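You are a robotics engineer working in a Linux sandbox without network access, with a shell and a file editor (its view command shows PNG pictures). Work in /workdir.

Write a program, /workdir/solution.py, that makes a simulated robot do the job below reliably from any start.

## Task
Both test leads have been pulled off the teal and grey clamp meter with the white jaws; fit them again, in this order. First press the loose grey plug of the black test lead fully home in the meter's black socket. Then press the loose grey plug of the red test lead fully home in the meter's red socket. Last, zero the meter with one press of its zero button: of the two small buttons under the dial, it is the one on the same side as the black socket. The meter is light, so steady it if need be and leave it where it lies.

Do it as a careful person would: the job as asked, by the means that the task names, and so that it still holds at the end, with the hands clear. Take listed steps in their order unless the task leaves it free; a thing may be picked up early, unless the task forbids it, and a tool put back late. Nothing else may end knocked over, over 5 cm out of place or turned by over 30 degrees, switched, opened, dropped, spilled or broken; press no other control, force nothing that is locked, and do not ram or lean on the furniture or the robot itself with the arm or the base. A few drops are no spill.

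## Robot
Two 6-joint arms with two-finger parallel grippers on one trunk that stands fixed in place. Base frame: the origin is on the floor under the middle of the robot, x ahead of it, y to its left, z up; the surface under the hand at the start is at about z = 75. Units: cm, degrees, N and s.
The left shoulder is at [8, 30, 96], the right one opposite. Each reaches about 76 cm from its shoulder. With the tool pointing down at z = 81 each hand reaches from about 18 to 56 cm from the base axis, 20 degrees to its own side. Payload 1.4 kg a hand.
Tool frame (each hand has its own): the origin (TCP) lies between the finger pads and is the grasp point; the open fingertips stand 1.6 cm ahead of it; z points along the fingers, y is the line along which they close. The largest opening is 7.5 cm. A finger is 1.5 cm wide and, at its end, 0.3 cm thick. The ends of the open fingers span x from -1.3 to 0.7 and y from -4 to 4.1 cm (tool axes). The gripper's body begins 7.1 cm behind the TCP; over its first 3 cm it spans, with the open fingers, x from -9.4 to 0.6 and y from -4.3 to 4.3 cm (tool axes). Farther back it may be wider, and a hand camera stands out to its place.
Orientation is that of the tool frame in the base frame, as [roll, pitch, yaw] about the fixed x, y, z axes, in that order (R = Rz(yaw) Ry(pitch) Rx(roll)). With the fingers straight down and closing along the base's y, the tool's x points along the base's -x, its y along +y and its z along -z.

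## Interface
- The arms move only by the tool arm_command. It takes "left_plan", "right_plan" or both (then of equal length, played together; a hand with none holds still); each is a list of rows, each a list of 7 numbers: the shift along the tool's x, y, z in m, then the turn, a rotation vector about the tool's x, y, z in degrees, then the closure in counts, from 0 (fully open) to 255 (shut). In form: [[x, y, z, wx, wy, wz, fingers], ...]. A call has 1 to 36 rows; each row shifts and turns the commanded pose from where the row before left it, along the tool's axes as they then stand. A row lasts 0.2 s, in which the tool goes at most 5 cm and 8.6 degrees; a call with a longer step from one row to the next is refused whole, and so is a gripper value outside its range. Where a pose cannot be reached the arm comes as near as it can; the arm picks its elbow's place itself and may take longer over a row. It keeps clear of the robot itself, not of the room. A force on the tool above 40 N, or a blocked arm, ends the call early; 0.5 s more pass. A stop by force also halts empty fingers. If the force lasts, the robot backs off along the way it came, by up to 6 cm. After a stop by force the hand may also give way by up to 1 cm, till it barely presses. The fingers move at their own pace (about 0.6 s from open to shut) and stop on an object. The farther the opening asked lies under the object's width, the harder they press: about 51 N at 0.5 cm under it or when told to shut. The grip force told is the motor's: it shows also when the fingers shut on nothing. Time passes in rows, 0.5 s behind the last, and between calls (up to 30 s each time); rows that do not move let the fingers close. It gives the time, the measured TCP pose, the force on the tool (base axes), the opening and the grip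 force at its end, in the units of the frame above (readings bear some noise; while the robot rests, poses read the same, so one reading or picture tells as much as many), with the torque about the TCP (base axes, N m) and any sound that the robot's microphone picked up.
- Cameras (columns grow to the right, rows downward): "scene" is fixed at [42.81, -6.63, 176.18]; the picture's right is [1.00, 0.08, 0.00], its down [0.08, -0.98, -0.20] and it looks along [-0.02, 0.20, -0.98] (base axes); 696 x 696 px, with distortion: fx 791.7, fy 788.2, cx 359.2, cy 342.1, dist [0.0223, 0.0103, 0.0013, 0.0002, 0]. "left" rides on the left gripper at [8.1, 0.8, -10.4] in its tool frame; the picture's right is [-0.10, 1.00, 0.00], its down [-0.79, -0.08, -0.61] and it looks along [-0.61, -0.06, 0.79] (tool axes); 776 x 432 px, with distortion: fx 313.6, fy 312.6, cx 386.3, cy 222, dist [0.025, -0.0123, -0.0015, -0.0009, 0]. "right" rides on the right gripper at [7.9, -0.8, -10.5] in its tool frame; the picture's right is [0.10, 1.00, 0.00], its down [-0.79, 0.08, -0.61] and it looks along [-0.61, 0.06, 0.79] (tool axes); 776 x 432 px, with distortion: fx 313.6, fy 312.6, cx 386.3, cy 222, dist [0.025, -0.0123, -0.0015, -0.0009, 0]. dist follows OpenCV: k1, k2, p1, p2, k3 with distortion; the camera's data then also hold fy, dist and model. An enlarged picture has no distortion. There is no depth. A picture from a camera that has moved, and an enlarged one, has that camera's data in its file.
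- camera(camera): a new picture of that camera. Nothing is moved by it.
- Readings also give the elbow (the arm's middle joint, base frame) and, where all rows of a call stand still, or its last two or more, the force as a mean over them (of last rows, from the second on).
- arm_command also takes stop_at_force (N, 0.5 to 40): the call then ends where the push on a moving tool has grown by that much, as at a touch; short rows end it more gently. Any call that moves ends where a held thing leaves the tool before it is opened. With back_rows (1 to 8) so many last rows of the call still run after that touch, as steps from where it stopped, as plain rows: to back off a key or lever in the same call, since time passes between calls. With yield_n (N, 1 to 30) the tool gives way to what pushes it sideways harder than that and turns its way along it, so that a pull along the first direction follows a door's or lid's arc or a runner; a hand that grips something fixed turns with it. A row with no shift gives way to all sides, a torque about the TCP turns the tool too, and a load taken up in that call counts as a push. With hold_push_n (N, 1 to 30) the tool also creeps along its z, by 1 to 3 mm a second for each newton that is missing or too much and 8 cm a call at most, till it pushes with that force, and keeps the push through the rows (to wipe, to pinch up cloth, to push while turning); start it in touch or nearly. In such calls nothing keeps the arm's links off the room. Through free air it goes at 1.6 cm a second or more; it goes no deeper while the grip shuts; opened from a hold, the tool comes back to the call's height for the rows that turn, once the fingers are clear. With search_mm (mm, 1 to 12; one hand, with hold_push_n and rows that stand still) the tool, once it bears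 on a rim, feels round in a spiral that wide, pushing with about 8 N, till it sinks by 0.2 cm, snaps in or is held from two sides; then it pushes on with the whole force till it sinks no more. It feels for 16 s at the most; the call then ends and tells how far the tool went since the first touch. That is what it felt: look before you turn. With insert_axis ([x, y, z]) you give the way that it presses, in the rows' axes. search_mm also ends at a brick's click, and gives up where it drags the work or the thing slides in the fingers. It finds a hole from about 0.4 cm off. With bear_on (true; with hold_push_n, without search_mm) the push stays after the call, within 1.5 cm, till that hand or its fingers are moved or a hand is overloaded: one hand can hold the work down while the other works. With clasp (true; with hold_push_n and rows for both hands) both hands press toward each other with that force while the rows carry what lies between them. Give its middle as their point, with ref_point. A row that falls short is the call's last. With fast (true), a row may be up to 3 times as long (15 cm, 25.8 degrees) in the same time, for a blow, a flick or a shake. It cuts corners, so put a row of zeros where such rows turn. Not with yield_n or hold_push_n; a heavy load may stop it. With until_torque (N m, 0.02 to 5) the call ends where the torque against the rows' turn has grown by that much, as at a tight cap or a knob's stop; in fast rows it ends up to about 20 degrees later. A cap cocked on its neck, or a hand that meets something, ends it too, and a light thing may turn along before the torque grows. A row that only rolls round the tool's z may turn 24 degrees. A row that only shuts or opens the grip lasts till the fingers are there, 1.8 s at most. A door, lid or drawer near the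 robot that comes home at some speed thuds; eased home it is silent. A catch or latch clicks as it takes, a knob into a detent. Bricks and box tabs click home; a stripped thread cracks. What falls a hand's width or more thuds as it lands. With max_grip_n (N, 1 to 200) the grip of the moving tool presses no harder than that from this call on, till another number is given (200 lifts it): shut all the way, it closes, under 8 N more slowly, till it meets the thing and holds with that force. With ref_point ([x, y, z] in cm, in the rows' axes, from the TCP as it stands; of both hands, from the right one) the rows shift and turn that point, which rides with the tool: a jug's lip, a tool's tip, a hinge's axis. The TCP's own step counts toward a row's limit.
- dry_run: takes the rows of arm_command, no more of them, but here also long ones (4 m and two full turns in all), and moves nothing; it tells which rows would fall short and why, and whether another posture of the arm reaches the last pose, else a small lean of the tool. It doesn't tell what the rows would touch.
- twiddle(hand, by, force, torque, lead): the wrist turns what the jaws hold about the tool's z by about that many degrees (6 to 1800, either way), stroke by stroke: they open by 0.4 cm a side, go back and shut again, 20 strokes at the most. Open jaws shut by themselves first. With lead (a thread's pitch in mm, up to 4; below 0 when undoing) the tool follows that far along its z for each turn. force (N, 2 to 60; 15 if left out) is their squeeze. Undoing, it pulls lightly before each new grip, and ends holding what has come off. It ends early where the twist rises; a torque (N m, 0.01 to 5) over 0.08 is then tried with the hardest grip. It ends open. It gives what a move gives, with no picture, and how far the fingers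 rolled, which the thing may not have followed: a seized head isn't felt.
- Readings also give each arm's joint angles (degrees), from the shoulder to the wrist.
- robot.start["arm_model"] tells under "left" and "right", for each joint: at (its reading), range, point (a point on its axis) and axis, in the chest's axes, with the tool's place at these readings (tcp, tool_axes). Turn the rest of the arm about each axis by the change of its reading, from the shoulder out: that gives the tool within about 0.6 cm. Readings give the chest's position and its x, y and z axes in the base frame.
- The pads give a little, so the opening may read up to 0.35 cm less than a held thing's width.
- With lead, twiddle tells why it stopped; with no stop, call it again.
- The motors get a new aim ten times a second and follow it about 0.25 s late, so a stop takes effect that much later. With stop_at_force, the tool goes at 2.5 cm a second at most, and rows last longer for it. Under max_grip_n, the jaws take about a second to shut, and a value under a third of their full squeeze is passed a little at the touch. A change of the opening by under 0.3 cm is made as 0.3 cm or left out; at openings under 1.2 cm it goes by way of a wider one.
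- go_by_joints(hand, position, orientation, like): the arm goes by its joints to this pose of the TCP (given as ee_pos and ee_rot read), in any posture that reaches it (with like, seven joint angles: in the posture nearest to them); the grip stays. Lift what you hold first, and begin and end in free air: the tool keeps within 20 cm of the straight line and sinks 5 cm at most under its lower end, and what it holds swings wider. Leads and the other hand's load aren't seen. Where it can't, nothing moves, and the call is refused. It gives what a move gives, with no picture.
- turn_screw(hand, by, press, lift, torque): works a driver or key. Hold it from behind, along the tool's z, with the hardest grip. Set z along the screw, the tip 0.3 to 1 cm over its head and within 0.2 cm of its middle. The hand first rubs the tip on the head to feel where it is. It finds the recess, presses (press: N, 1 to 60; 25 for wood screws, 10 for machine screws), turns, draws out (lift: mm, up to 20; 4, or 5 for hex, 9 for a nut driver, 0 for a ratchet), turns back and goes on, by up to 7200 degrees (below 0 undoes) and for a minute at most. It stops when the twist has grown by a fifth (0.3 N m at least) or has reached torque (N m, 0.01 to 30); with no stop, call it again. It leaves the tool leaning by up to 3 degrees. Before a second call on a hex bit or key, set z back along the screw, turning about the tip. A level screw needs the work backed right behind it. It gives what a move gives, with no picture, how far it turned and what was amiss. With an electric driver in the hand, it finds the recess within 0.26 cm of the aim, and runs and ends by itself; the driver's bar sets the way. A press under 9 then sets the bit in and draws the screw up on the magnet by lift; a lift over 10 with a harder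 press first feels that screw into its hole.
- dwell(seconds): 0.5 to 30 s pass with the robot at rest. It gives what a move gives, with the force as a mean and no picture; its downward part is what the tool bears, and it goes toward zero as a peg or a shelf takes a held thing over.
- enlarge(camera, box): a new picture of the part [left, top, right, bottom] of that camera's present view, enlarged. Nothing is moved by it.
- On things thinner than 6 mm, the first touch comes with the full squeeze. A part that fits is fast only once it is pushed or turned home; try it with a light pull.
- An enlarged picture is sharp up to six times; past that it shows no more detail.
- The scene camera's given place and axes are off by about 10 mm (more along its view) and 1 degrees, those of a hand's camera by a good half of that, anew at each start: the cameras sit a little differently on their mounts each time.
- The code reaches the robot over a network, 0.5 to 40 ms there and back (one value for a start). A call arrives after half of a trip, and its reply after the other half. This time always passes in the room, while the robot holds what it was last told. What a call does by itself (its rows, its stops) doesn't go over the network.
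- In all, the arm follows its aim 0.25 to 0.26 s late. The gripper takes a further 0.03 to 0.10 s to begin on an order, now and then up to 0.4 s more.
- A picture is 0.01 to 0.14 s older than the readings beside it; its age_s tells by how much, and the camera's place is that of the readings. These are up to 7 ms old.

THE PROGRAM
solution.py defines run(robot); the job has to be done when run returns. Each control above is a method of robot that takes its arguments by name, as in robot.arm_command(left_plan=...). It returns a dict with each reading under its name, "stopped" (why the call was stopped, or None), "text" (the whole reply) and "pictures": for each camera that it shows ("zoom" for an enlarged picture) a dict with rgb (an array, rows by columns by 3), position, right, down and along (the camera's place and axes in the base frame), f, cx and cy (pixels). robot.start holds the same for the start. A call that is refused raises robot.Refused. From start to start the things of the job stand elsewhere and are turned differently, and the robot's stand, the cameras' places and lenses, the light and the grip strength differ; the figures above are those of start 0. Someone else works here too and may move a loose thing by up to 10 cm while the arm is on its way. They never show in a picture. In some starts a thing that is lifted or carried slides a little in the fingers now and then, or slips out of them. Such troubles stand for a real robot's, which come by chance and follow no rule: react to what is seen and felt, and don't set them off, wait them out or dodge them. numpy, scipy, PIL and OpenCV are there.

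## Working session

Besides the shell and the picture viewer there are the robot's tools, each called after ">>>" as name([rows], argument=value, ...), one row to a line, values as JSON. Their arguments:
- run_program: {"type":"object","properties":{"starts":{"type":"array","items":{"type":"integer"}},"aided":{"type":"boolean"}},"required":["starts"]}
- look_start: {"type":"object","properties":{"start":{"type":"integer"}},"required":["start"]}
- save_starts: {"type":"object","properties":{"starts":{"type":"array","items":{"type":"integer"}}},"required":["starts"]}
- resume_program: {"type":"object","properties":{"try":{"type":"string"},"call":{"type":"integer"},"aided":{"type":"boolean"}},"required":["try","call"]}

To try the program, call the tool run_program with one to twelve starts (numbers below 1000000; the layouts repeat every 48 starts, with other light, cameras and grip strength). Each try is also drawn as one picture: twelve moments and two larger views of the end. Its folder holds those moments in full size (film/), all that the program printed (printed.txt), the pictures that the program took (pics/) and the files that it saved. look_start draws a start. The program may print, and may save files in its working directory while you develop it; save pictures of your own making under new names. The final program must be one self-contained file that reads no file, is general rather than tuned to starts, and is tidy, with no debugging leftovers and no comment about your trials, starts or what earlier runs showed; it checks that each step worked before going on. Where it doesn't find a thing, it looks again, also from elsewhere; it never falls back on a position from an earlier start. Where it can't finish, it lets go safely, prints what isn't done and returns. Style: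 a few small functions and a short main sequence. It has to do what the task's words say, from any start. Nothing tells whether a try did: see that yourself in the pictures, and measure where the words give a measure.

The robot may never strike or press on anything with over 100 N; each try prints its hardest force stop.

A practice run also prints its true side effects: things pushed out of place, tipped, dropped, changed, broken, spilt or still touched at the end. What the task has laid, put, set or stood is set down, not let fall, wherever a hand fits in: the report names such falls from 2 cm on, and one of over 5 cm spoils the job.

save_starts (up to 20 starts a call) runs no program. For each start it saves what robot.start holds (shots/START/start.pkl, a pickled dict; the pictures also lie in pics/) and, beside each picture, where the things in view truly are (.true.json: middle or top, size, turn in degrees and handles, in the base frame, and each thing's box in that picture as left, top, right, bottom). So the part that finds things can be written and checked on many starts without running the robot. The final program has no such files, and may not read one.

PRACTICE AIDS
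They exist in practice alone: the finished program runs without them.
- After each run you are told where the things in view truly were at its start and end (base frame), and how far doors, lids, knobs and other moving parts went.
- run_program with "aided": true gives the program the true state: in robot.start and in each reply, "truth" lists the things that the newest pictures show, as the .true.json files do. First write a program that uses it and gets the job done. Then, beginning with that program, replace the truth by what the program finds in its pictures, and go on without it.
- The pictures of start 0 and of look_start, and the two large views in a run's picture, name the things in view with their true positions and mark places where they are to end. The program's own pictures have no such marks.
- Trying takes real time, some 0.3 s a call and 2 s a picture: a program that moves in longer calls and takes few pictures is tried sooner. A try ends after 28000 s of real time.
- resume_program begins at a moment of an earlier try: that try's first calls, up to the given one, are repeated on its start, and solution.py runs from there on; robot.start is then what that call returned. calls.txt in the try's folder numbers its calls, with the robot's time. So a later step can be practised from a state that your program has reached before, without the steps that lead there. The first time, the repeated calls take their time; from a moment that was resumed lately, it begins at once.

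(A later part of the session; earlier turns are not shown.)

```bash
cd /workdir; cat dev/p3_vision.py
```

```text
# ---------------------------------------------------------------- pictures

def wood_pixels(log):
    warm, green = log[..., 0] - log[..., 2], log[..., 1] - (log[..., 0] + log[..., 2]) / 2
    return (warm > 0.12) & (warm < 0.75) & (abs(green) < 0.12) & (log[..., 1] > 4.3), warm, green


def colour_cast(picture):
    """Gains that give the bench's wood the same hue in every camera."""
    wood, warm, green = wood_pixels(np.log(picture["rgb"] + 8.0))
    warm, green = np.median(warm[wood]) - 0.29, np.median(green[wood]) - 0.02
    return np.exp([-warm / 2, -green, warm / 2])


class View:
    """An enlarged picture, colour-balanced, with its pinhole camera, the outlines of what hides things, and parts that ride on them."""

    def __init__(self, picture, cast, fix):
        self.axes = np.array([picture["right"], picture["down"], picture["along"]]) @ fix[:3, :3].T
        self.position = apply(fix, picture["position"])
        self.f, self.centre = picture["f"], np.array([picture["cx"], picture["cy"]])
        rgb = cv2.GaussianBlur(((picture["rgb"] + 8.0) * cast).astype(np.float32), (0, 0), 0.8)
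        wood = wood_pixels(np.log(rgb[::3, ::3]))[0]
        self.rgb = rgb / (np.median(rgb[::3, ::3, 1][wood]) if wood.mean() > 0.05 else 170)
        self.size = np.array(rgb.shape[1::-1])
        self.hidden, self.riders = [], []

    def project(self, points):
        p = (points - self.position) @ self.axes.T
        return self.f * p[..., :2] / np.maximum(p[..., 2:], 0.5) + self.centre

    def scale(self, point):
        """Pixels per cm at a point."""
        return self.f / max((point - self.position) @ self.axes[2], 0.5)

    def on_level(self, pixel, height):
        ray = np.append((pixel - self.centre) / self.f, 1) @ self.axes
        return self.position + ray * (height - self.position[2]) / min(ray[2], -0.05)

    def sample(self, pixels):
        pixels = pixels.astype(np.float32)
        return cv2.remap(self.rgb, pixels[..., 0], pixels[..., 1], cv2.INTER_LINEAR, borderMode=cv2.BORDER_REPLICATE)

    def hull(self, pose, part):
        """Outline of a convex part: its vertex numbers and their pixels."""
        pixels = self.project(apply(pose, part))
        order = cv2.convexHull(pixels.astype(np.float32), returnPoints=False)[:, 0]
        return order, pixels[order]

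    def planes(self):
        planes = colours(self.rgb)
        for plane, polygon in product(planes.values(), self.hidden):
            cv2.fillConvexPoly(plane, np.round(polygon).astype(np.int32), 0)
        return planes


def colours(rgb):
    """How much each pixel looks grey, red, dark, teal and wooden, from 0 to 1."""
    r, g, b = np.moveaxis(np.log(rgb), -1, 0)
    warm, green = r - b, g - (r + b) / 2
    plain = ramp(warm, 0.12, 0.0) * ramp(warm, -0.75, -0.55) * ramp(abs(green), 0.16, 0.10)
    return {"grey": plain * ramp(g, -1.25, -0.9),
            "red": ramp(r - g, 0.25, 0.45),
            "black": ramp(np.maximum(r, g), -0.55, -0.95) * ramp(g - r, 0.55, 0.35),
            "teal": ramp(g - r, 0.3, 0.55) * ramp(b - g, 0.4, 0.25),
            "wood": ramp(warm, 0.05, 0.17) * ramp(r - g, 0.4, 0.28) * ramp(g, -0.9, -0.6)}


def outside(polygon, pixels):
    """Signed distance of pixels from a convex polygon, positive outside."""
    edges = np.roll(polygon, -1, 0) - polygon
    normals = edges[:, ::-1] * [1, -1] / (norm(edges, axis=1)[:, None] + 1e-9)
    return (pixels @ normals.T - (polygon * normals).sum(1)).max(1)


def outline(view, pose, parts, name, step, covers=()):
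    """Samples along the visible outline of one part: model points and outward normals in the picture."""
    order, polygon = view.hull(pose, parts[name])
    edges = np.roll(polygon, -1, 0) - polygon
    lengths = norm(edges, axis=1)
    ends = np.cumsum(lengths)
    scale = view.scale(apply(pose, parts[name].mean(0)))
    along = np.arange(step * scale / 2, ends[-1], step * scale)[:2000]
    k = np.searchsorted(ends, along)
    share = (1 - (ends[k] - along) / lengths[k])[:, None]
    points = parts[name][order[k]] * (1 - share) + parts[name][np.roll(order, -1)[k]] * share
    pixels = view.project(apply(pose, points))
    seen = ((pixels > 4) & (pixels < view.size - 5)).all(1)
    for cover in covers:
        seen &= outside(view.hull(pose, parts[cover])[1], pixels) > 0.02 * scale
    for cover in view.hidden + [view.hull(pose, part)[1] for part in view.riders]:
        seen &= outside(cover, pixels) > 0.06 * scale
    return points[seen], (edges[k][:, ::-1] * [1, -1] / lengths[k, None])[seen]


def find_edges(view, pixels, normals, reach, rate):
    """Along each normal, the offset of the best edge within reach, and how good it is."""
    offsets = np.arange(-np.ceil(reach) - 4, np.ceil(reach) + 5)
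    strip = view.sample(pixels[:, None] + offsets[:, None] * normals[:, None])
    inner, outer = strip[:, :-6], strip[:, 6:]
    slope = norm(strip[:, 4:-2] - strip[:, 2:-4], axis=-1)
    peak = np.zeros(slope.shape, bool)
    peak[:, 1:-1] = (slope[:, 1:-1] >= slope[:, :-2]) & (slope[:, 1:-1] > slope[:, 2:])
    worth = peak * rate(inner, outer) * slope / (slope + 0.12)
    k = (worth * np.exp(-0.5 * (offsets[3:-3] / reach) ** 2)).argmax(1).clip(1, slope.shape[1] - 2)
    rows = np.arange(len(k))
    before, at, after = slope[rows, k - 1], slope[rows, k], slope[rows, k + 1]
    return offsets[3:-3][k] + np.clip((after - before) / (4 * at - 2 * before - 2 * after + 1e-6), -0.5, 0.5), worth[rows, k]


def match(view, pose, model, reach):
    """Model outline points, their normals, the edges found for them and the weights of these."""
    found = []
    for points, normals, rate in model(view, pose):
        if len(points):
            pixels = view.project(apply(pose, points))
            offsets, worth = find_edges(view, pixels, normals, reach, rate)
            found.append((points, normals, pixels + offsets[:, None] * normals, ramp(worth, 0.05, 0.3)))
    return [np.concatenate(column) for column in zip(*found)] if found else None


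def fit(view, pose, model, reaches, slack=(3, 3, 3, 30, 30, 30), prior=None):
    """Pull a model onto the picture's edges; gives the pose, the share of its outline found, and the count."""
    prior = pose if prior is None else prior
    scale = view.scale(pose[:3, 3])
    for reach in reaches:
        reach = max(reach * scale, 2.5)
        found = match(view, pose, model, reach)
        if found is None or found[3].sum() < 8:
            return pose, 0.0, 0
        points, normals, edges, weights = found

        def moved(step):
            return pose @ frame(step[:3], turn(step[3:]))

        def misses(T):
            return ((view.project(apply(T, points)) - edges) * normals).sum(1)

        def residuals(step):
            T = moved(step)
            drift = inv(prior) @ T
            miss = misses(T) / max(reach / 5, 0.6)
            return np.concatenate([np.sqrt(weights * np.log1p(miss ** 2)) * np.sign(miss),
                                   np.append(drift[:3, 3], turn_of(drift[:3, :3])) / slack])

        pose = moved(least_squares(residuals, np.zeros(6), method="lm", x_scale=[1, 1, 1, 20, 20, 20], max_nfev=60).x)
    good = weights * (abs(misses(pose)) < max(1.2, 0.02 * scale))
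    return pose, good.mean(), good.sum()


def contrast(channels, sign):
    """Rates edges that get brighter (sign 1) or darker (sign -1) toward the outside."""
    def rate(inner, outer):
        return ramp(sign * np.log(outer[..., channels].mean(-1) / inner[..., channels].mean(-1)), 0.05, 0.3)
    return rate


def plug_model(colour, shaded=False):
    parts = PLUGS[colour]

    def body_edge(inner, outer):
        within, beyond = colours(inner), colours(outer)
        return np.maximum(within["grey"] * (1 - 0.5 * beyond["grey"]), shaded * within["black"] * (1 - beyond["black"]) * contrast([0, 1, 2], 1)(inner, outer))

    def cap_edge(inner, outer):
        return contrast([1], 1)(inner, outer) * (1 - 0.7 * colours(inner)["grey"] * colours(outer)["grey"] * ramp(inner[..., 1], 0.5, 0.8))

    def model(view, pose):
        for name in BODY:
            yield *outline(view, pose, parts, name, 0.07, [n for n in parts if n != name]), body_edge
        if angle(pose[:3, 2], view.position - apply(pose, parts["cap"].mean(0))) < 82:
            yield *outline(view, pose, parts, "cap", 0.06), cap_edge
    return model


def meter_model(view, pose):
    def on_panel(inner, outer):
        return contrast([1, 2], 1)(inner, outer) * colours(outer)["grey"]

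    def panel_edge(inner, outer):
        return colours(inner)["grey"] * contrast([0], -1)(inner, outer) * ramp(np.log(outer[..., 1] / outer[..., 0]), 0.1, 0.3)

    for name in ("black", "red", "zero", "hold"):
        yield *outline(view, pose, METER, name, 0.08, ["dial"]), on_panel
    yield *outline(view, pose, METER, "dial", 0.3), on_panel
    yield *outline(view, pose, METER, "bezel", 0.3, ["dial"]), on_panel
    yield *outline(view, pose, METER, "screen", 0.3, ["dial"]), contrast([1], -1)
    points, normals = outline(view, pose, METER, "panel", 0.15, ["dial", "zero", "hold"])
    keep = (points[:, 0] < 9.5) & ((points[:, 0] > -0.9) | (abs(points[:, 1]) < 1.8))
    yield points[keep], normals[keep], panel_edge


def finger_model(gap):
    parts = finger_parts(gap)

    def edge(inner, outer):
        return np.maximum(contrast([0], 1)(inner, outer), contrast([2], 1)(inner, outer)) * ramp(inner.max(-1), 0.75, 0.55)

    def model(view, pose):
        for name in parts:
            points, normals = outline(view, pose, parts, name, 0.06, [n for n in parts if n != name])
            keep = points[:, 2] > -1.6
            yield points[keep], normals[keep], edge
    return model


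def stencils(polygons, size):
    """A function that draws the mask of some of these convex outlines."""
    def mask(*names, grow=0):
        drawn = np.zeros(size, np.uint8)
        for name in names:
            cv2.fillConvexPoly(drawn, cv2.convexHull(np.round(polygons[name] * 16).astype(np.int32)), 1, shift=4)
        return cv2.dilate(drawn, np.ones((3, 3), np.uint8), iterations=round(grow)).astype(np.float32)
    return mask


def spread(mask, least=1):
    return mask / max(mask.sum(), least)


def peaks(area, pattern, apart):
    """Slide a pattern over an area; gives the score and the place of the two best matches."""
    scores = cv2.matchTemplate(area.astype(np.float32), np.dstack(list(pattern.values())).astype(np.float32), cv2.TM_CCORR)
    for _ in range(2):
        _, score, _, spot = cv2.minMaxLoc(scores)
        yield score, np.array(spot)
        cv2.circle(scores, spot, int(apart), -1, -1)


def plug_search(colour):
    def search(view, place, turns, radius):
        """For each attitude, the best scores and poses within radius of place, by the colours of the plug and around it."""
        density = 8 if radius < 8 else 5.6
        k, reach, half = density / view.scale(place), int(radius * density), int(5.5 * density)
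        corner, planes = np.round((view.project(place) + 0.5) * k - 0.5) - reach, view.planes()
        area = cv2.resize(np.dstack([planes[name] for name in ("grey", "wood", colour)]), None, fx=k, fy=k, interpolation=cv2.INTER_AREA)
        area = cv2.warpAffine(area, np.column_stack([np.eye(2), half - corner]), (2 * (reach + half) + 1,) * 2)
        for R in turns:
            mask = stencils({name: (view.project(place + part @ R.T) - view.project(place)) * k + half for name, part in PLUGS[colour].items()}, (2 * half + 1,) * 2)
            cap = mask("cap") * (angle(R[:, 2], view.position - place) < 82)
            body, lead = spread(mask(*BODY) * (1 - cap)), mask("lead") * (1 - mask(*BODY))
            around = spread(mask(*BODY, grow=0.4 * density) * (1 - mask(*PLUGS[colour])))
            pattern = {"grey": 0.7 * body - 0.5 * around, "wood": 0.5 * around - 0.4 * body,
                       colour: 0.3 * spread(cap, density ** 2 / 5) + 0.3 * spread(lead, density ** 2 / 8) - 0.5 * body}
            for score, spot in peaks(area, pattern, 3 * density):
                yield score, frame(view.on_level((corner + spot + 0.5) / k - 0.5, place[2]), R)
    return search


def detail(image):
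    return cv2.GaussianBlur(image, (0, 0), 0.8) - cv2.GaussianBlur(image, (0, 0), 2.5)


def meter_search(view, place, turns, radius):
    """For each attitude and height, the best scores and poses within radius of place, by the picture as it falls on the face's plane."""
    density, corner, size = 5, np.array([-2.4, -3.2]), (33, 82)
    mask = stencils({name: (part[:, :2] - corner) * density for name, part in dict(METER, case=block((-2.2, 12), (-3, 3), (0,))).items()}, size)
    dark = mask("black", "zero", "hold", "dial")
    face, marks = spread(mask("panel") * (1 - dark) * (1 - mask("red", "bezel"))), detail(1.5 * mask("screen") - mask("bezel") - dark)
    pattern = {"grey": 0.4 * face - 0.2 * spread(dark), "teal": 0.4 * spread(mask("case") * (1 - mask("panel"))) - 0.4 * face,
               "red": 0.3 * spread(mask("red")) - 0.3 * face, "black": 0.15 * spread(mask("black")) + 0.15 * spread(mask("dial")) - 0.3 * face,
               "light": 0.7 * marks / abs(marks).sum()}
    planes = dict(view.planes(), light=np.log(view.rgb.max(-1)))
    planes = [cv2.blur(planes[name], (int(view.scale(place) / 8 + 1),) * 2) for name in pattern]
    reach, distance = int(radius * density), norm(view.position - place)
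    lattice = np.dstack(np.meshgrid(np.arange(-reach, size[1] + reach), np.arange(-reach, size[0] + reach), 0)) / density + [*corner, 0]
    for R, level in product(turns, range(-int(60 / distance), int(60 / distance) + 1)):
        pose = frame(place + level * distance / 20 * Z, R)
        pixels = view.project(apply(pose, lattice)).astype(np.float32)
        *area, light = (cv2.remap(plane, pixels, None, cv2.INTER_LINEAR) for plane in planes)
        for score, spot in peaks(np.dstack([*area, np.clip(detail(light) / 0.1, -1, 1)]), pattern, 3 * density):
            yield score, pose @ frame(np.append(spot - reach, 0) / density)


def likeliest(found):
    return [pose for _, pose in sorted(found, key=lambda pair: -pair[0])]


def attitudes(yaws, rolls=(0,), pitches=(0,)):
    yaw, roll, pitch = grid(yaws, rolls, pitches)
    return spin(yaw, Z) @ spin(pitch, Y) @ spin(roll, X)


class Thing(NamedTuple):
    """How a thing is recognised: a coarse colour pattern finds it, an outline model gives its pose."""
    name: str
    search: Callable
    attitudes: list
    model: Callable
    corners: np.ndarray
    height: float


RESTING, HANGING = attitudes(range(0, 360, 15), range(-80, 81, 20)), attitudes(range(0, 360, 15), range(-60, 61, 30), (30, 55, 80))
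THE_METER = Thing("meter", meter_search, [attitudes(range(0, 360, 5))], meter_model, block((-1.5, 7), (-2.5, 2.5), (0,)), TABLE + 3.1)
THE_PLUG = {colour: Thing(colour, plug_search(colour), [RESTING, HANGING], plug_model(colour),
                          np.vstack([parts["barrel"][::4], parts["tail"][::4]]), TABLE) for colour, parts in PLUGS.items()}
LEAD_STEP = 0.7


def best_fit(view, model, guesses, reaches=(0.5, 0.4, 0.3, 0.2, 0.1, 0.05, 0.03), **options):
    return max((fit(view, guess, model, reaches, **options) for guess in guesses), key=lambda result: result[1] * result[2])


def wears_colour(view, colour, plug):
    """Whether the cap and the lead of a plug have this colour."""
    parts = PLUGS[colour]
    spots = np.vstack([0.5 * (parts[name] + parts[name].mean(0))[::8] for name in ("cap", "lead")])
    return (colours(view.sample(view.project(apply(plug, spots))[None]))["red"].mean() > 0.3) == (colour == "red")


def trace_lead(view, colour, plug):
    """Follow a lead from its plug for as long as it shows; gives its points and how clearly each one shows."""
    r, g, _ = np.moveaxis(np.log(view.rgb), -1, 0)
    plane = (r - g if colour == "red" else -np.maximum(r, g) - colours(view.rgb)["teal"]).astype(np.float32)
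    neck, end = view.project(apply(plug, block((0, PLUG_SIZES[colour][3]), (0,), (PLUG_SIZES[colour][1],))))
    paths, headings, scores = np.array([[[*end, 1]]]), np.radians([bearing(end - neck)]), np.zeros(1)
    best, bends, scale = (0, paths[0]), np.radians(np.arange(-24, 25, 6)), view.scale(plug[:3, 3])
    for _ in range(60):
        parents, bend = np.repeat(np.arange(len(scores)), len(bends)), np.tile(bends, len(scores))
        headings = headings[parents] + bend
        ahead = np.column_stack([np.cos(headings), np.sin(headings)]) * scale
        tips = paths[parents, -1, :2] + LEAD_STEP * ahead
        across = (tips[:, None] + np.array([[-0.45], [0], [0.45]]) * (ahead[:, None, ::-1] * [1, -1])).astype(np.float32)
        left, middle, right = cv2.remap(plane, across[..., 0], across[..., 1], cv2.INTER_LINEAR, borderMode=cv2.BORDER_REPLICATE).T
        marks = np.column_stack([tips, ramp(middle - np.maximum(left, right), 0.05, 0.45)])
        scores = scores[parents] + marks[:, 2] - 0.35 - 2 * bend ** 2
        order = np.argsort(-scores)
        cells = np.round(np.column_stack([tips / scale / 0.15, headings / 0.2]))[order]
        keep = order[np.sort(np.unique(cells, axis=0, return_index=True)[1])[:150]]
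        paths, headings, scores = np.concatenate([paths[parents[keep]], marks[keep, None]], 1), headings[keep], scores[keep]
        best = max(best, (scores[0], paths[0]), key=lambda pair: pair[0])
    return np.array([view.on_level(mark[:2], TABLE + 1.2) for mark in best[1]]), best[1][:, 2]


def bare_spots(view):
    """Places on the bench with nothing thicker than a lead around them."""
    places = block(np.arange(24, 56, 2), np.arange(-30, 31, 2), (TABLE,))
    scale = view.scale(places.mean(0))
    wood = cv2.blur(colours(view.rgb)["wood"], (int(1.5 * scale),) * 2) > 0.45
    room = cv2.distanceTransform(wood.astype(np.uint8), cv2.DIST_L2, 5) / scale
    columns, rows = np.clip(view.project(places), 0, view.size - 1).astype(int).T
    return places[room[rows, columns] >= min(5.5, room[rows, columns].max() - 1)]


class Link:
    """The robot's controls, with a record of what its microphone has picked up."""

    def __init__(self, robot):
        self.robot, self.start, self.sounds = robot, robot.start, ""

    def call(self, control, **arguments):
        try:
            reply = getattr(self.robot, control)(**arguments)
        except self.robot.Refused as refusal:
            raise Trouble(f"the robot refused: {refusal}")
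        self.sounds += " " + str(reply.get("heard") or "")
        return reply


class Camera:
    """A camera that takes enlarged pictures of given places and finds things in them."""

    def __init__(self, link, name):
        picture = link.start["pictures"][name]
        self.link, self.name, self.cast = link, name, colour_cast(picture)
        self.size, self.f, self.centre = np.array(picture["rgb"].shape[1::-1]), picture["f"], np.array([picture["cx"], picture["cy"]])
        self.told = frame(picture["position"], np.array([picture["right"], picture["down"], picture["along"]]).T)
        self.fix, self.hidden = np.eye(4), []

    def look(self, points, margin, covers=(), riders=()):
        local = apply(inv(self.fix @ self.told), points)
        depth = np.maximum(local[:, 2:], 3)
        pixels, margin = self.f * local[:, :2] / depth + self.centre, margin * self.f / np.median(depth)
        low, high = pixels.min(0) - margin, pixels.max(0) + margin
        half = self.size / 2 * np.clip(((high - low) / self.size).max(), 1 / 6, 1)
        middle = np.clip((low + high) / 2, half, self.size - half)
        reply = self.link.call("enlarge", camera=self.name, box=[int(round(v)) for v in (*(middle - half), *(middle + half))])
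        view = View(reply["pictures"]["zoom"], self.cast, self.fix)
        view.hidden, view.riders = [view.hull(np.eye(4), part)[1] for part in (*self.hidden, *covers)], riders
        return view

    def recognise(self, thing, guess, radius, covers=(), riders=(), turns=()):
        """The thing's pose if it lies within radius of the guess, turned about as guessed or as in turns; else None."""
        view = self.look(apply(guess, thing.corners), radius, covers, riders)
        nods, yaws = grid((-7, 0, 7), range(-12, 13, 4))
        found = likeliest(thing.search(view, guess[:3, 3], [*spin(nods, view.axes[0]) @ guess[:3, :3] @ spin(yaws, Z), *turns], radius))[:5]
        pose, share, count = best_fit(view, thing.model, [guess, frame(found[0][:3, 3], guess[:3, :3])] + found)
        sound = share > 0.5 if thing is THE_METER else share > 0.6 and wears_colour(view, thing.name, pose)
        return pose if sound and count > 40 else None

    def follow(self, thing, guess, covers=(), riders=()):
        """The pose of a thing that is known to within a few millimetres, or None."""
        pose, share, count = best_fit(self.look(apply(guess, thing.corners), 0.8, covers, riders), thing.model, [guess])
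        return pose if share > 0.7 and count > 40 else self.recognise(thing, guess, 4, covers, riders)

    def hunt(self, thing, xs, ys, radius, covers=(), riders=()):
        """Go over a grid of cells, then look closely at the likeliest places; gives the thing's pose or None."""
        views = [(self.look(cell + block((-radius, radius), (-radius, radius), (0,)), 3, covers), cell) for cell in block(xs, ys, (thing.height,))]
        for turns in thing.attitudes:
            tried = []
            for guess in likeliest(pair for view, cell in views for pair in thing.search(view, cell, turns[::2], radius + 0.5)):
                if len(tried) < 6 and all(norm(guess[:3, 3] - place) > 3 for place in tried):
                    tried.append(guess[:3, 3])
                    pose = self.recognise(thing, guess, 2.5, covers, riders, () if thing is THE_METER else turns)
                    if pose is not None:
                        return pose
        return None
```

```bash
cd /workdir; cat dev/p4_arm.py dev/hook.py
```

```text
# ---------------------------------------------------------------- the arms

SHOULDER = {"left": np.array([6.0, 30, 96]), "right": np.array([6.0, -30, 96])}
OTHER = {"left": "right", "right": "left"}
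LINKS, HAND, WRIST_BEND = np.array([26.39, 25.22, 7.39]), np.array([4.4, 0, 16.72]), 13.78
LIMITS = np.array([[-120, -80, 10, -84, -80, -113], [120, 100, 150, 84, 80, 113]])
PLAY = np.array([0.7, 1.6, 1.2, 1.6, 1.4, 1.2])
STIFFNESS = np.array([1.4, 1.35, 1.35, 0.135, 0.135, 0.1])
DOWN = np.diag([-1.0, 1, -1])
TIP = np.array([0.69, 0, 1.45])
HOVER = 6.0
TRUNK = [(np.eye(4), (-50, -60, 0), (18, 60, 86.2), 0)] + [(frame(place), -96 * Z, 0 * Z, 8) for place in SHOULDER.values()]


def tool(origin, heading, tilt=0.0, roll=0.0):
    """A pose with the fingers down, leaning by tilt toward heading, that is, away from the hand's camera."""
    return frame(origin, spin(heading, Z) @ spin(tilt, -Y) @ spin(roll, X) @ DOWN)


def heading_of(T):
    return bearing(np.cross(T[..., :3, 1], Z))


def joints_of(side, T):
    """Swing, shoulder, elbow, and the wrist's pitch, yaw and roll for a tool pose; the elbow is 0 if out of reach."""
    upper, fore, short = LINKS
    wrist = apply(T, -HAND) - SHOULDER[side]
    R = spin(bearing(wrist), -Z) @ T[..., :3, :3]
    pitch, yaw = np.arctan2(R[..., 0, 2], R[..., 2, 2]) % (2 * np.pi), np.arcsin(np.clip(R[..., 1, 2], -1, 1))
    out, up = norm(wrist[..., :2], axis=-1) - 2 - short * np.sin(pitch), wrist[..., 2] - short * np.cos(pitch)
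    elbow = np.arccos(np.clip((out ** 2 + up ** 2 - upper ** 2 - fore ** 2) / (2 * upper * fore), -1, 1))
    shoulder = np.arctan2(out, up) - np.arctan2(fore * np.sin(elbow), upper + fore * np.cos(elbow))
    bend, roll = pitch - shoulder - elbow - np.radians(WRIST_BEND), np.arctan2(R[..., 1, 0], R[..., 1, 1])
    return np.stack([bearing(wrist), *np.degrees([shoulder, elbow, bend, yaw, roll])], -1)


def skeleton(side, joints):
    """The elbow and the two joints of the wrist."""
    slopes = np.cumsum(joints[..., 1:4] + WRIST_BEND * Z, -1)
    return apply(frame(SHOULDER[side], spin(joints[..., 0], Z)), np.cumsum(spin(slopes, Y) @ Z * LINKS[:, None], -2) + 2 * X)


def pose_at(side, joints):
    R = spin(joints[..., 0], Z) @ spin(joints[..., 1:4].sum(-1) + WRIST_BEND, Y) @ spin(joints[..., 4], -X) @ spin(joints[..., 5], Z)
    return frame(skeleton(side, joints)[..., 2, :] + R @ HAND, R)


def trunk_room(T):
    return clearance(balls(apply(T, [(7.8, 0, -11), (-3.9, 0, -6.4), (-1.6, 0, -1.1)]), (1.5, 5.2, 2.6)), TRUNK)


def leeway(side, T):
    """Degrees to the nearest joint limit, or their like to the trunk; the camera meets the forearm before the wrist's own limit."""
    q = joints_of(side, T)
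    margins = np.minimum((q - LIMITS[0]) * [1, 1, 0.6, 1, 1, 1], LIMITS[1] - q)
    return np.min([margins.min(-1), 72 + abs(q[..., 5]) / 4 - q[..., 3], 3 * trunk_room(T) - 3], 0)


def between(A, B, share):
    step = turn_of(A[:3, :3].T @ B[:3, :3])
    return frame(A[:3, 3] + np.multiply.outer(share, B[:3, 3] - A[:3, 3]), A[:3, :3] @ spin(share, step))


def steps(A, B, length, rotation=6.0):
    count = max(norm(B[:3, 3] - A[:3, 3]) / length, degrees_between(A, B) / rotation, 1e-6)
    return list(between(A, B, np.linspace(0, 1, int(np.ceil(count)) + 1)[1:]))


def paced(path, length, rotation):
    """Poses along a path, evenly spaced by at most length and rotation, with a gentle start and end."""
    sizes = np.maximum(norm(np.diff(path[:, :3, 3], axis=0), axis=1) / length, degrees_between(path[1:], path[:-1]) / rotation) + 1e-6
    ends = np.cumsum([0, *sizes])
    paces = np.cumsum([0.4] + [1] * int(ends[-1]) + [0.5, 0.2])
    places = np.interp(paces * ends[-1] / paces[-1], ends, np.arange(len(ends))).clip(0, len(sizes) - 1e-9)
    return [between(path[int(place)], path[int(place) + 1], place % 1) for place in places]


def route(side, A, B):
    """The way from one pose to another by the joints, clear of the trunk and never lower than the straight way."""
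    start, end = joints_of(side, np.array([A, B]))
    shares = np.linspace(0, 1, int(abs(end - start).max() / 2) + 3)[1:-1]
    path = pose_at(side, start + shares[:, None] * (end - start))
    path[:, 2, 3] = np.maximum(path[:, 2, 3], A[2, 3] + shares * (B[2, 3] - A[2, 3]))
    path[:, 0, 3] += np.maximum(0, min(2.5, trunk_room(A), trunk_room(B)) - trunk_room(path))
    return np.array([A, *path, B])


class Arm(Camera):
    """One arm with its camera: `aim` is the commanded pose, `pose` the one that is read, `held` that of a plug in the fingers,
    and `drift` how far from where the scene camera shows them things lie for this arm."""

    def __init__(self, link, side):
        super().__init__(link, side)
        self.side, self.outward, self.opening = side, np.sign(SHOULDER[side][1]), 7.5
        self.mount, self.calibrated, self.senses, self.drift = np.eye(4), False, np.ones(6), np.zeros(3)
        self.way = self.colour = self.held = self.taken = None
        self.aim = self.tool_pose(link.start)
        self.lens = inv(self.aim) @ self.told
        self.read(link.start)

    def tool_pose(self, reply):
        return frame(reply[self.side + "_ee_pos"], Rotation.from_euler("xyz", reply[self.side + "_ee_rot"], degrees=True).as_matrix())

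    def read(self, reply):
        self.reply, self.pose, self.gap = reply, self.tool_pose(reply), reply[self.side + "_finger_gap"]
        self.told, self.fix = self.pose @ self.lens, self.pose @ self.mount @ inv(self.pose)
        self.hidden = [apply(self.pose, part) for part in finger_parts(self.gap).values()]

    def plan(self, poses):
        path, closure = np.array([self.aim, *poses]), int(np.clip(round(255 * (1 - self.opening / 7.5)), 0, 255))
        return {self.side + "_plan": [[*map(float, step[:3, 3] / 100), *map(float, turn_of(step[:3, :3])), closure] for step in inv(path[:-1]) @ path[1:]]}

    def play(self, poses):
        """Run through poses, one row each."""
        for first in range(0, len(poses), 36):
            self.read(self.link.call("arm_command", **self.plan(poses[first:first + 36])))
            fault = self.reply["stopped"] or "short by" in self.reply["text"] and "a pose is out of reach"
            self.aim = self.pose if fault else poses[first:first + 36][-1]
            need(not fault, f"the {self.side} arm has stopped, as {fault}")

    def slide(self, shift, length=1.5):
        self.play(steps(self.aim, shifted(self.aim, shift), length))

    def travel(self, goal, length=4.0):
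        self.play(paced(route(self.side, self.aim, goal), length, 2 * length))
        if norm(self.aim[:3, 3] - self.pose[:3, 3]) > 3.5 or degrees_between(self.aim, self.pose) > 9:
            self.aim = self.pose

    def rise(self, height):
        """Go up, and as far aside as the joints ask."""
        shifts = block((-4, 0, 4), (-4, 0, 4), (height,))
        self.slide(shifts[(leeway(self.side, shifted(self.aim, shifts)).clip(max=8) - norm(shifts, axis=1)).argmax()])

    def park(self):
        rest = tool((25, 45 * self.outward, 94), 35 * self.outward, 15)
        if norm(self.aim[:3, 3] - rest[:3, 3]) > 3:
            self.travel(rest)

    def settle(self, goal, way):
        """Come to rest at goal with every joint's friction taken up as for going on along way."""
        aim = self.aim @ inv(self.pose) @ goal
        joints, further = joints_of(self.side, np.array([aim, shifted(aim, way)]))
        rates = further - joints + [0.15, 0.06, 0.15, -0.06, 0, 0.5]
        self.way, self.senses = way, np.sign(rates - 0.3 * np.sign(rates[0]) * np.eye(6)[4])
        before = pose_at(self.side, joints - self.senses * PLAY)
        self.play(steps(self.aim, before, 1.5) + [before, *between(before, aim, np.array([0.4, 0.7, 0.9, 1, 1]))])

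    def nudge(self, shift, length=0.5):
        """Shift the fingertips after settling, without turning any joint back."""
        joints = joints_of(self.side, self.aim)
        trials = pose_at(self.side, joints + np.diag(self.senses))
        effects = np.hstack([apply(trials, TIP) - apply(self.aim, TIP), 0.035 * turn_of(trials[:, :3, :3] @ self.aim[:3, :3].T)])
        goal = pose_at(self.side, joints + self.senses * nnls(effects.T, np.append(shift, np.zeros(3)))[0])
        self.play(steps(self.aim, goal, length) + [goal])

    def grip(self, opening):
        self.opening = opening
        self.play([self.aim] * 3)

    def release(self):
        """Open a little, and back off the way the hand came."""
        self.colour = self.held = None
        if self.opening == 0 and self.gap > 0.2:
            self.grip(min(7.5, 1.2 * self.gap + 0.6))
        if self.way is not None:
            way, self.way = self.way, None
            self.slide(-(HOVER - 1) * way, 1.0)

    def press(self, tip, forces, sound, lift=0):
        """Bear straight down on what the tip touches, harder step by step, until the sound is heard; then ease off and lift the shoulder."""
        joints = joints_of(self.side, self.pose)
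        sinks = apply(pose_at(self.side, joints), tip)[2] - apply(pose_at(self.side, joints + 0.1 * np.eye(6)), tip)[:, 2]
        for goal in pose_at(self.side, joints + np.outer(forces, sinks / 100 / np.radians(0.1) / STIFFNESS)):
            if sound not in self.link.sounds and norm((goal - self.pose)[:3, 3]) < 17:
                with suppress(Trouble):
                    self.play(steps(self.aim, goal, 0.6, 2) + [goal])
        self.play(steps(self.aim, pose_at(self.side, joints - lift * np.eye(6)[1]), 1, 3))
        return sound in self.link.sounds

    def calibrate(self):
        """Find how the camera sits on its mount from the fingertips it shows, over a few backgrounds if need be."""
        self.opening, fits = 2.6, []
        for x, y, heading in ((33, 20, -30), (30, 12, -50), (38, 10, -30), (28, 26, 0)):
            if all(share < 0.85 for share, _ in fits):
                self.travel(tool((x, y * self.outward, 91), heading * self.outward, 5))
                self.fix, self.hidden = np.eye(4), []
                view = self.look(apply(self.pose, block((-1, 0.7), (-1.3, 1.3), (-0.5, 1.45))), 1.8)
                starts = self.pose @ frame(np.array([0 * X, 0.8 * X, -0.8 * X, 0.6 * Y, -0.6 * Y]))
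                pose, share, _ = best_fit(view, finger_model(self.gap), starts, (1.0, 0.8, 0.5, 0.3, 0.2, 0.1, 0.05),
                                          slack=(1, 1, 1, 0.3, 0.3, 0.3), prior=self.pose)
                fits.append((share, inv(pose) @ self.pose))
        self.mount, self.calibrated = max(fits, key=lambda pair: pair[0])[1], True


# ================= development hook
import pickle as _pickle, time as _time, traceback as _tb
np.set_printoptions(precision=2, suppress=True, linewidth=200)
_LOG=[]; _TXT=[]; _S={'t':0,'n':0,'view':None}; _LIMIT=globals().get('_LIMIT',620)
class _Late(Exception): pass
def _say(*a): _TXT.append(f"{_S['n']:3d} {_S['t']:5.1f} "+' '.join(str(x) for x in a))
def print(*a): _say('PRINT',*a)
def _pp(T): return f"{T[:3,3]} z{T[:3,2]} h{bearing(T[:3,0]):.0f}"
def _tl(T): return f"h{heading_of(T):.0f} t{np.degrees(np.arcsin(-T[2,0])):.0f} r{np.degrees(np.arcsin(T[2,1])):.0f}"
class _Robot:
    def __init__(s,r): s.r=r; s.start=r.start; s.Refused=r.Refused
    def __getattr__(s,name):
        def call(**k):
            if _S['t']>_LIMIT: raise _Late()
            rep=getattr(s.r,name)(**k); _S['n']+=1; _S['t']=rep.get('time_s',_S['t']); _S['reply']=rep
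            if rep.get('stopped'): _say('STOPPED',rep['stopped'])
            if rep.get('heard'): _say('HEARD',rep['heard'])
            if name=='arm_command':
                odd=[l for l in rep['text'].split('\n') if l.strip() and 'joints allow' not in l and 'stops so far' not in l and not l.startswith(('left_','right_','time_s','chest','heard','It is shown','pictures'))]
                if odd: _say('  text',' / '.join(odd)[:260])
            return rep
        return call
def _wrap(owner,name,after,before=None):
    f=owner[name] if isinstance(owner,dict) else getattr(owner,name)
    def g(*a,**k):
        if before: before(*a,**k)
        r=f(*a,**k)
        if after: after(r,*a,**k)
        return r
    if isinstance(owner,dict): owner[name]=g
    else: setattr(owner,name,g)
def _look(v,cam,*a):
    p=dict(_S['reply']['pictures']['zoom']); p['rgb']=cv2.imencode('.jpg',p['rgb'],[1,93])[1]
    v.log=dict(tag='view',riders=v.riders,n=_S['n'],cam=cam.name,pic=p,cast=cam.cast,fix=cam.fix,hidden=v.hidden,pose=getattr(cam,'pose',None),gap=getattr(cam,'gap',None),fits=[]); _LOG.append(v.log)
def _kind(model):
    return 'meter' if model is meter_model else next((c for c in PLUGS if any(cell.cell_contents is PLUGS[c] for cell in model.__closure__)),'finger')
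def _best(r,view,model,guesses,*a,**k):
    view.log['hidden']=view.hidden; view.log['fits'].append((_kind(model),r[0],float(r[1]),float(r[2]),guesses[0]))
    _say(' fit',view.log['cam'],_kind(model),_pp(r[0]),f'{r[1]:.2f} {r[2]:.0f} moved',r[0][:3,3]-guesses[0][:3,3],f'{degrees_between(r[0],guesses[0]):.0f}')
def _play(r,arm,poses):
    _say('  move',arm.side[0],len(poses),arm.pose[:3,3],_tl(arm.pose),'lag',arm.aim[:3,3]-arm.pose[:3,3],'F',np.array(arm.reply[arm.side+'_force']),'gap',arm.gap,f'lee{leeway(arm.side,arm.aim):.0f}')
    _LOG.append(dict(tag='move',n=_S['n'],side=arm.side,aim=arm.aim,pose=arm.pose))
_G=globals()
_wrap(Camera,'look',_look); _wrap(_G,'best_fit',_best); _wrap(Arm,'play',_play)
_wrap(Arm,'calibrate',lambda r,arm:_say('MOUNT',arm.side,arm.mount[:3,3]))
_wrap(Arm,'press',lambda r,*a,**k:_say('PRESS',r))
_wrap(Arm,'nudge',None,lambda arm,shift,*a:_say(' nudge',shift))
_wrap(Arm,'settle',None,lambda arm,goal,way:_say(' settle',apply(goal,TIP)-apply(arm.pose,TIP),f'{degrees_between(goal,arm.pose):.1f}'))
_wrap(Bench,'rehearse',lambda r,*a:_say('REHEARSE',r,_S['reply']['text'][:170]))
_wrap(Bench,'survey',lambda r,b:_say('SURVEY',_pp(b.meter),list(b.seated),b.zeroed))
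_wrap(Bench,'find_plug',lambda r,b,c:_say('PLUG',c,_pp(r[0]),'anchor',r[1].anchor[:2],f'free {r[1].free:.0f} ease {r[1].ease:.0f} lacks {lacking(c,r[1]):.0f} spots {len(b.spots)}'))
_wrap(_G,'reach_for',lambda r,*a:_say('GRASP',r[1].side,r[1].sequel,_pp(r[0].pose),f'cost {r[1].cost:.1f} flip {int(r[1].tool[0,0]>0)}',_tl(r[0].pose@r[1].tool),f'right {degrees_between(r[1].tool,r[1].shut):.0f}'))
_wrap(_G,'take',lambda r,t,*a:_say('TAKEN',t.arm.gap))
_wrap(_G,'carry',lambda r,*a:_say('CARRY yaw',round(bearing(r[1][:3,0])),_tl(r[0].arm.pose)))
def _ins(r,bench,meter,seat):
    _say('INSERT',r)
    if r:
        arm=meter.arm; keep=meter.pose,arm.held,arm.taken
        try:
            meter.follow(); d=(inv(meter.pose)@arm.pose@arm.held)[:3,3]-seat[:3,3]; e=(inv(meter.pose)@arm.fix@arm.told)[:3,3]-seat[:3,3]; s=unit(e*[1,1,0])
            _say(' bias',arm.side,arm.colour,np.array([d@s,d@np.cross(Z,s),d[2]]),f'elev {90-angle(e,Z):.0f} tail {seat[:3,0]@s:.0f} from {bearing(s):.0f}')
        except Trouble: pass
        meter.pose,arm.held,arm.taken=keep
_wrap(_G,'insert',_ins)
for _n in ('draw_lead','hand_over','lay_down','zero_meter'): _wrap(_G,_n,lambda r,*a,_n=_n:_say('DONE',_n),lambda *a,_n=_n:_say('BEGIN',_n))
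_run=run
def run(robot):
    try: _run(_Robot(robot)); _say('END')
    except _Late: _say('LATE')
    except Exception: _say('CRASH',_tb.format_exc())
    finally:
        _pickle.dump(_LOG,open('log.pkl','wb')); open('log.txt','w').write('\n'.join(_TXT)+'\n')
```

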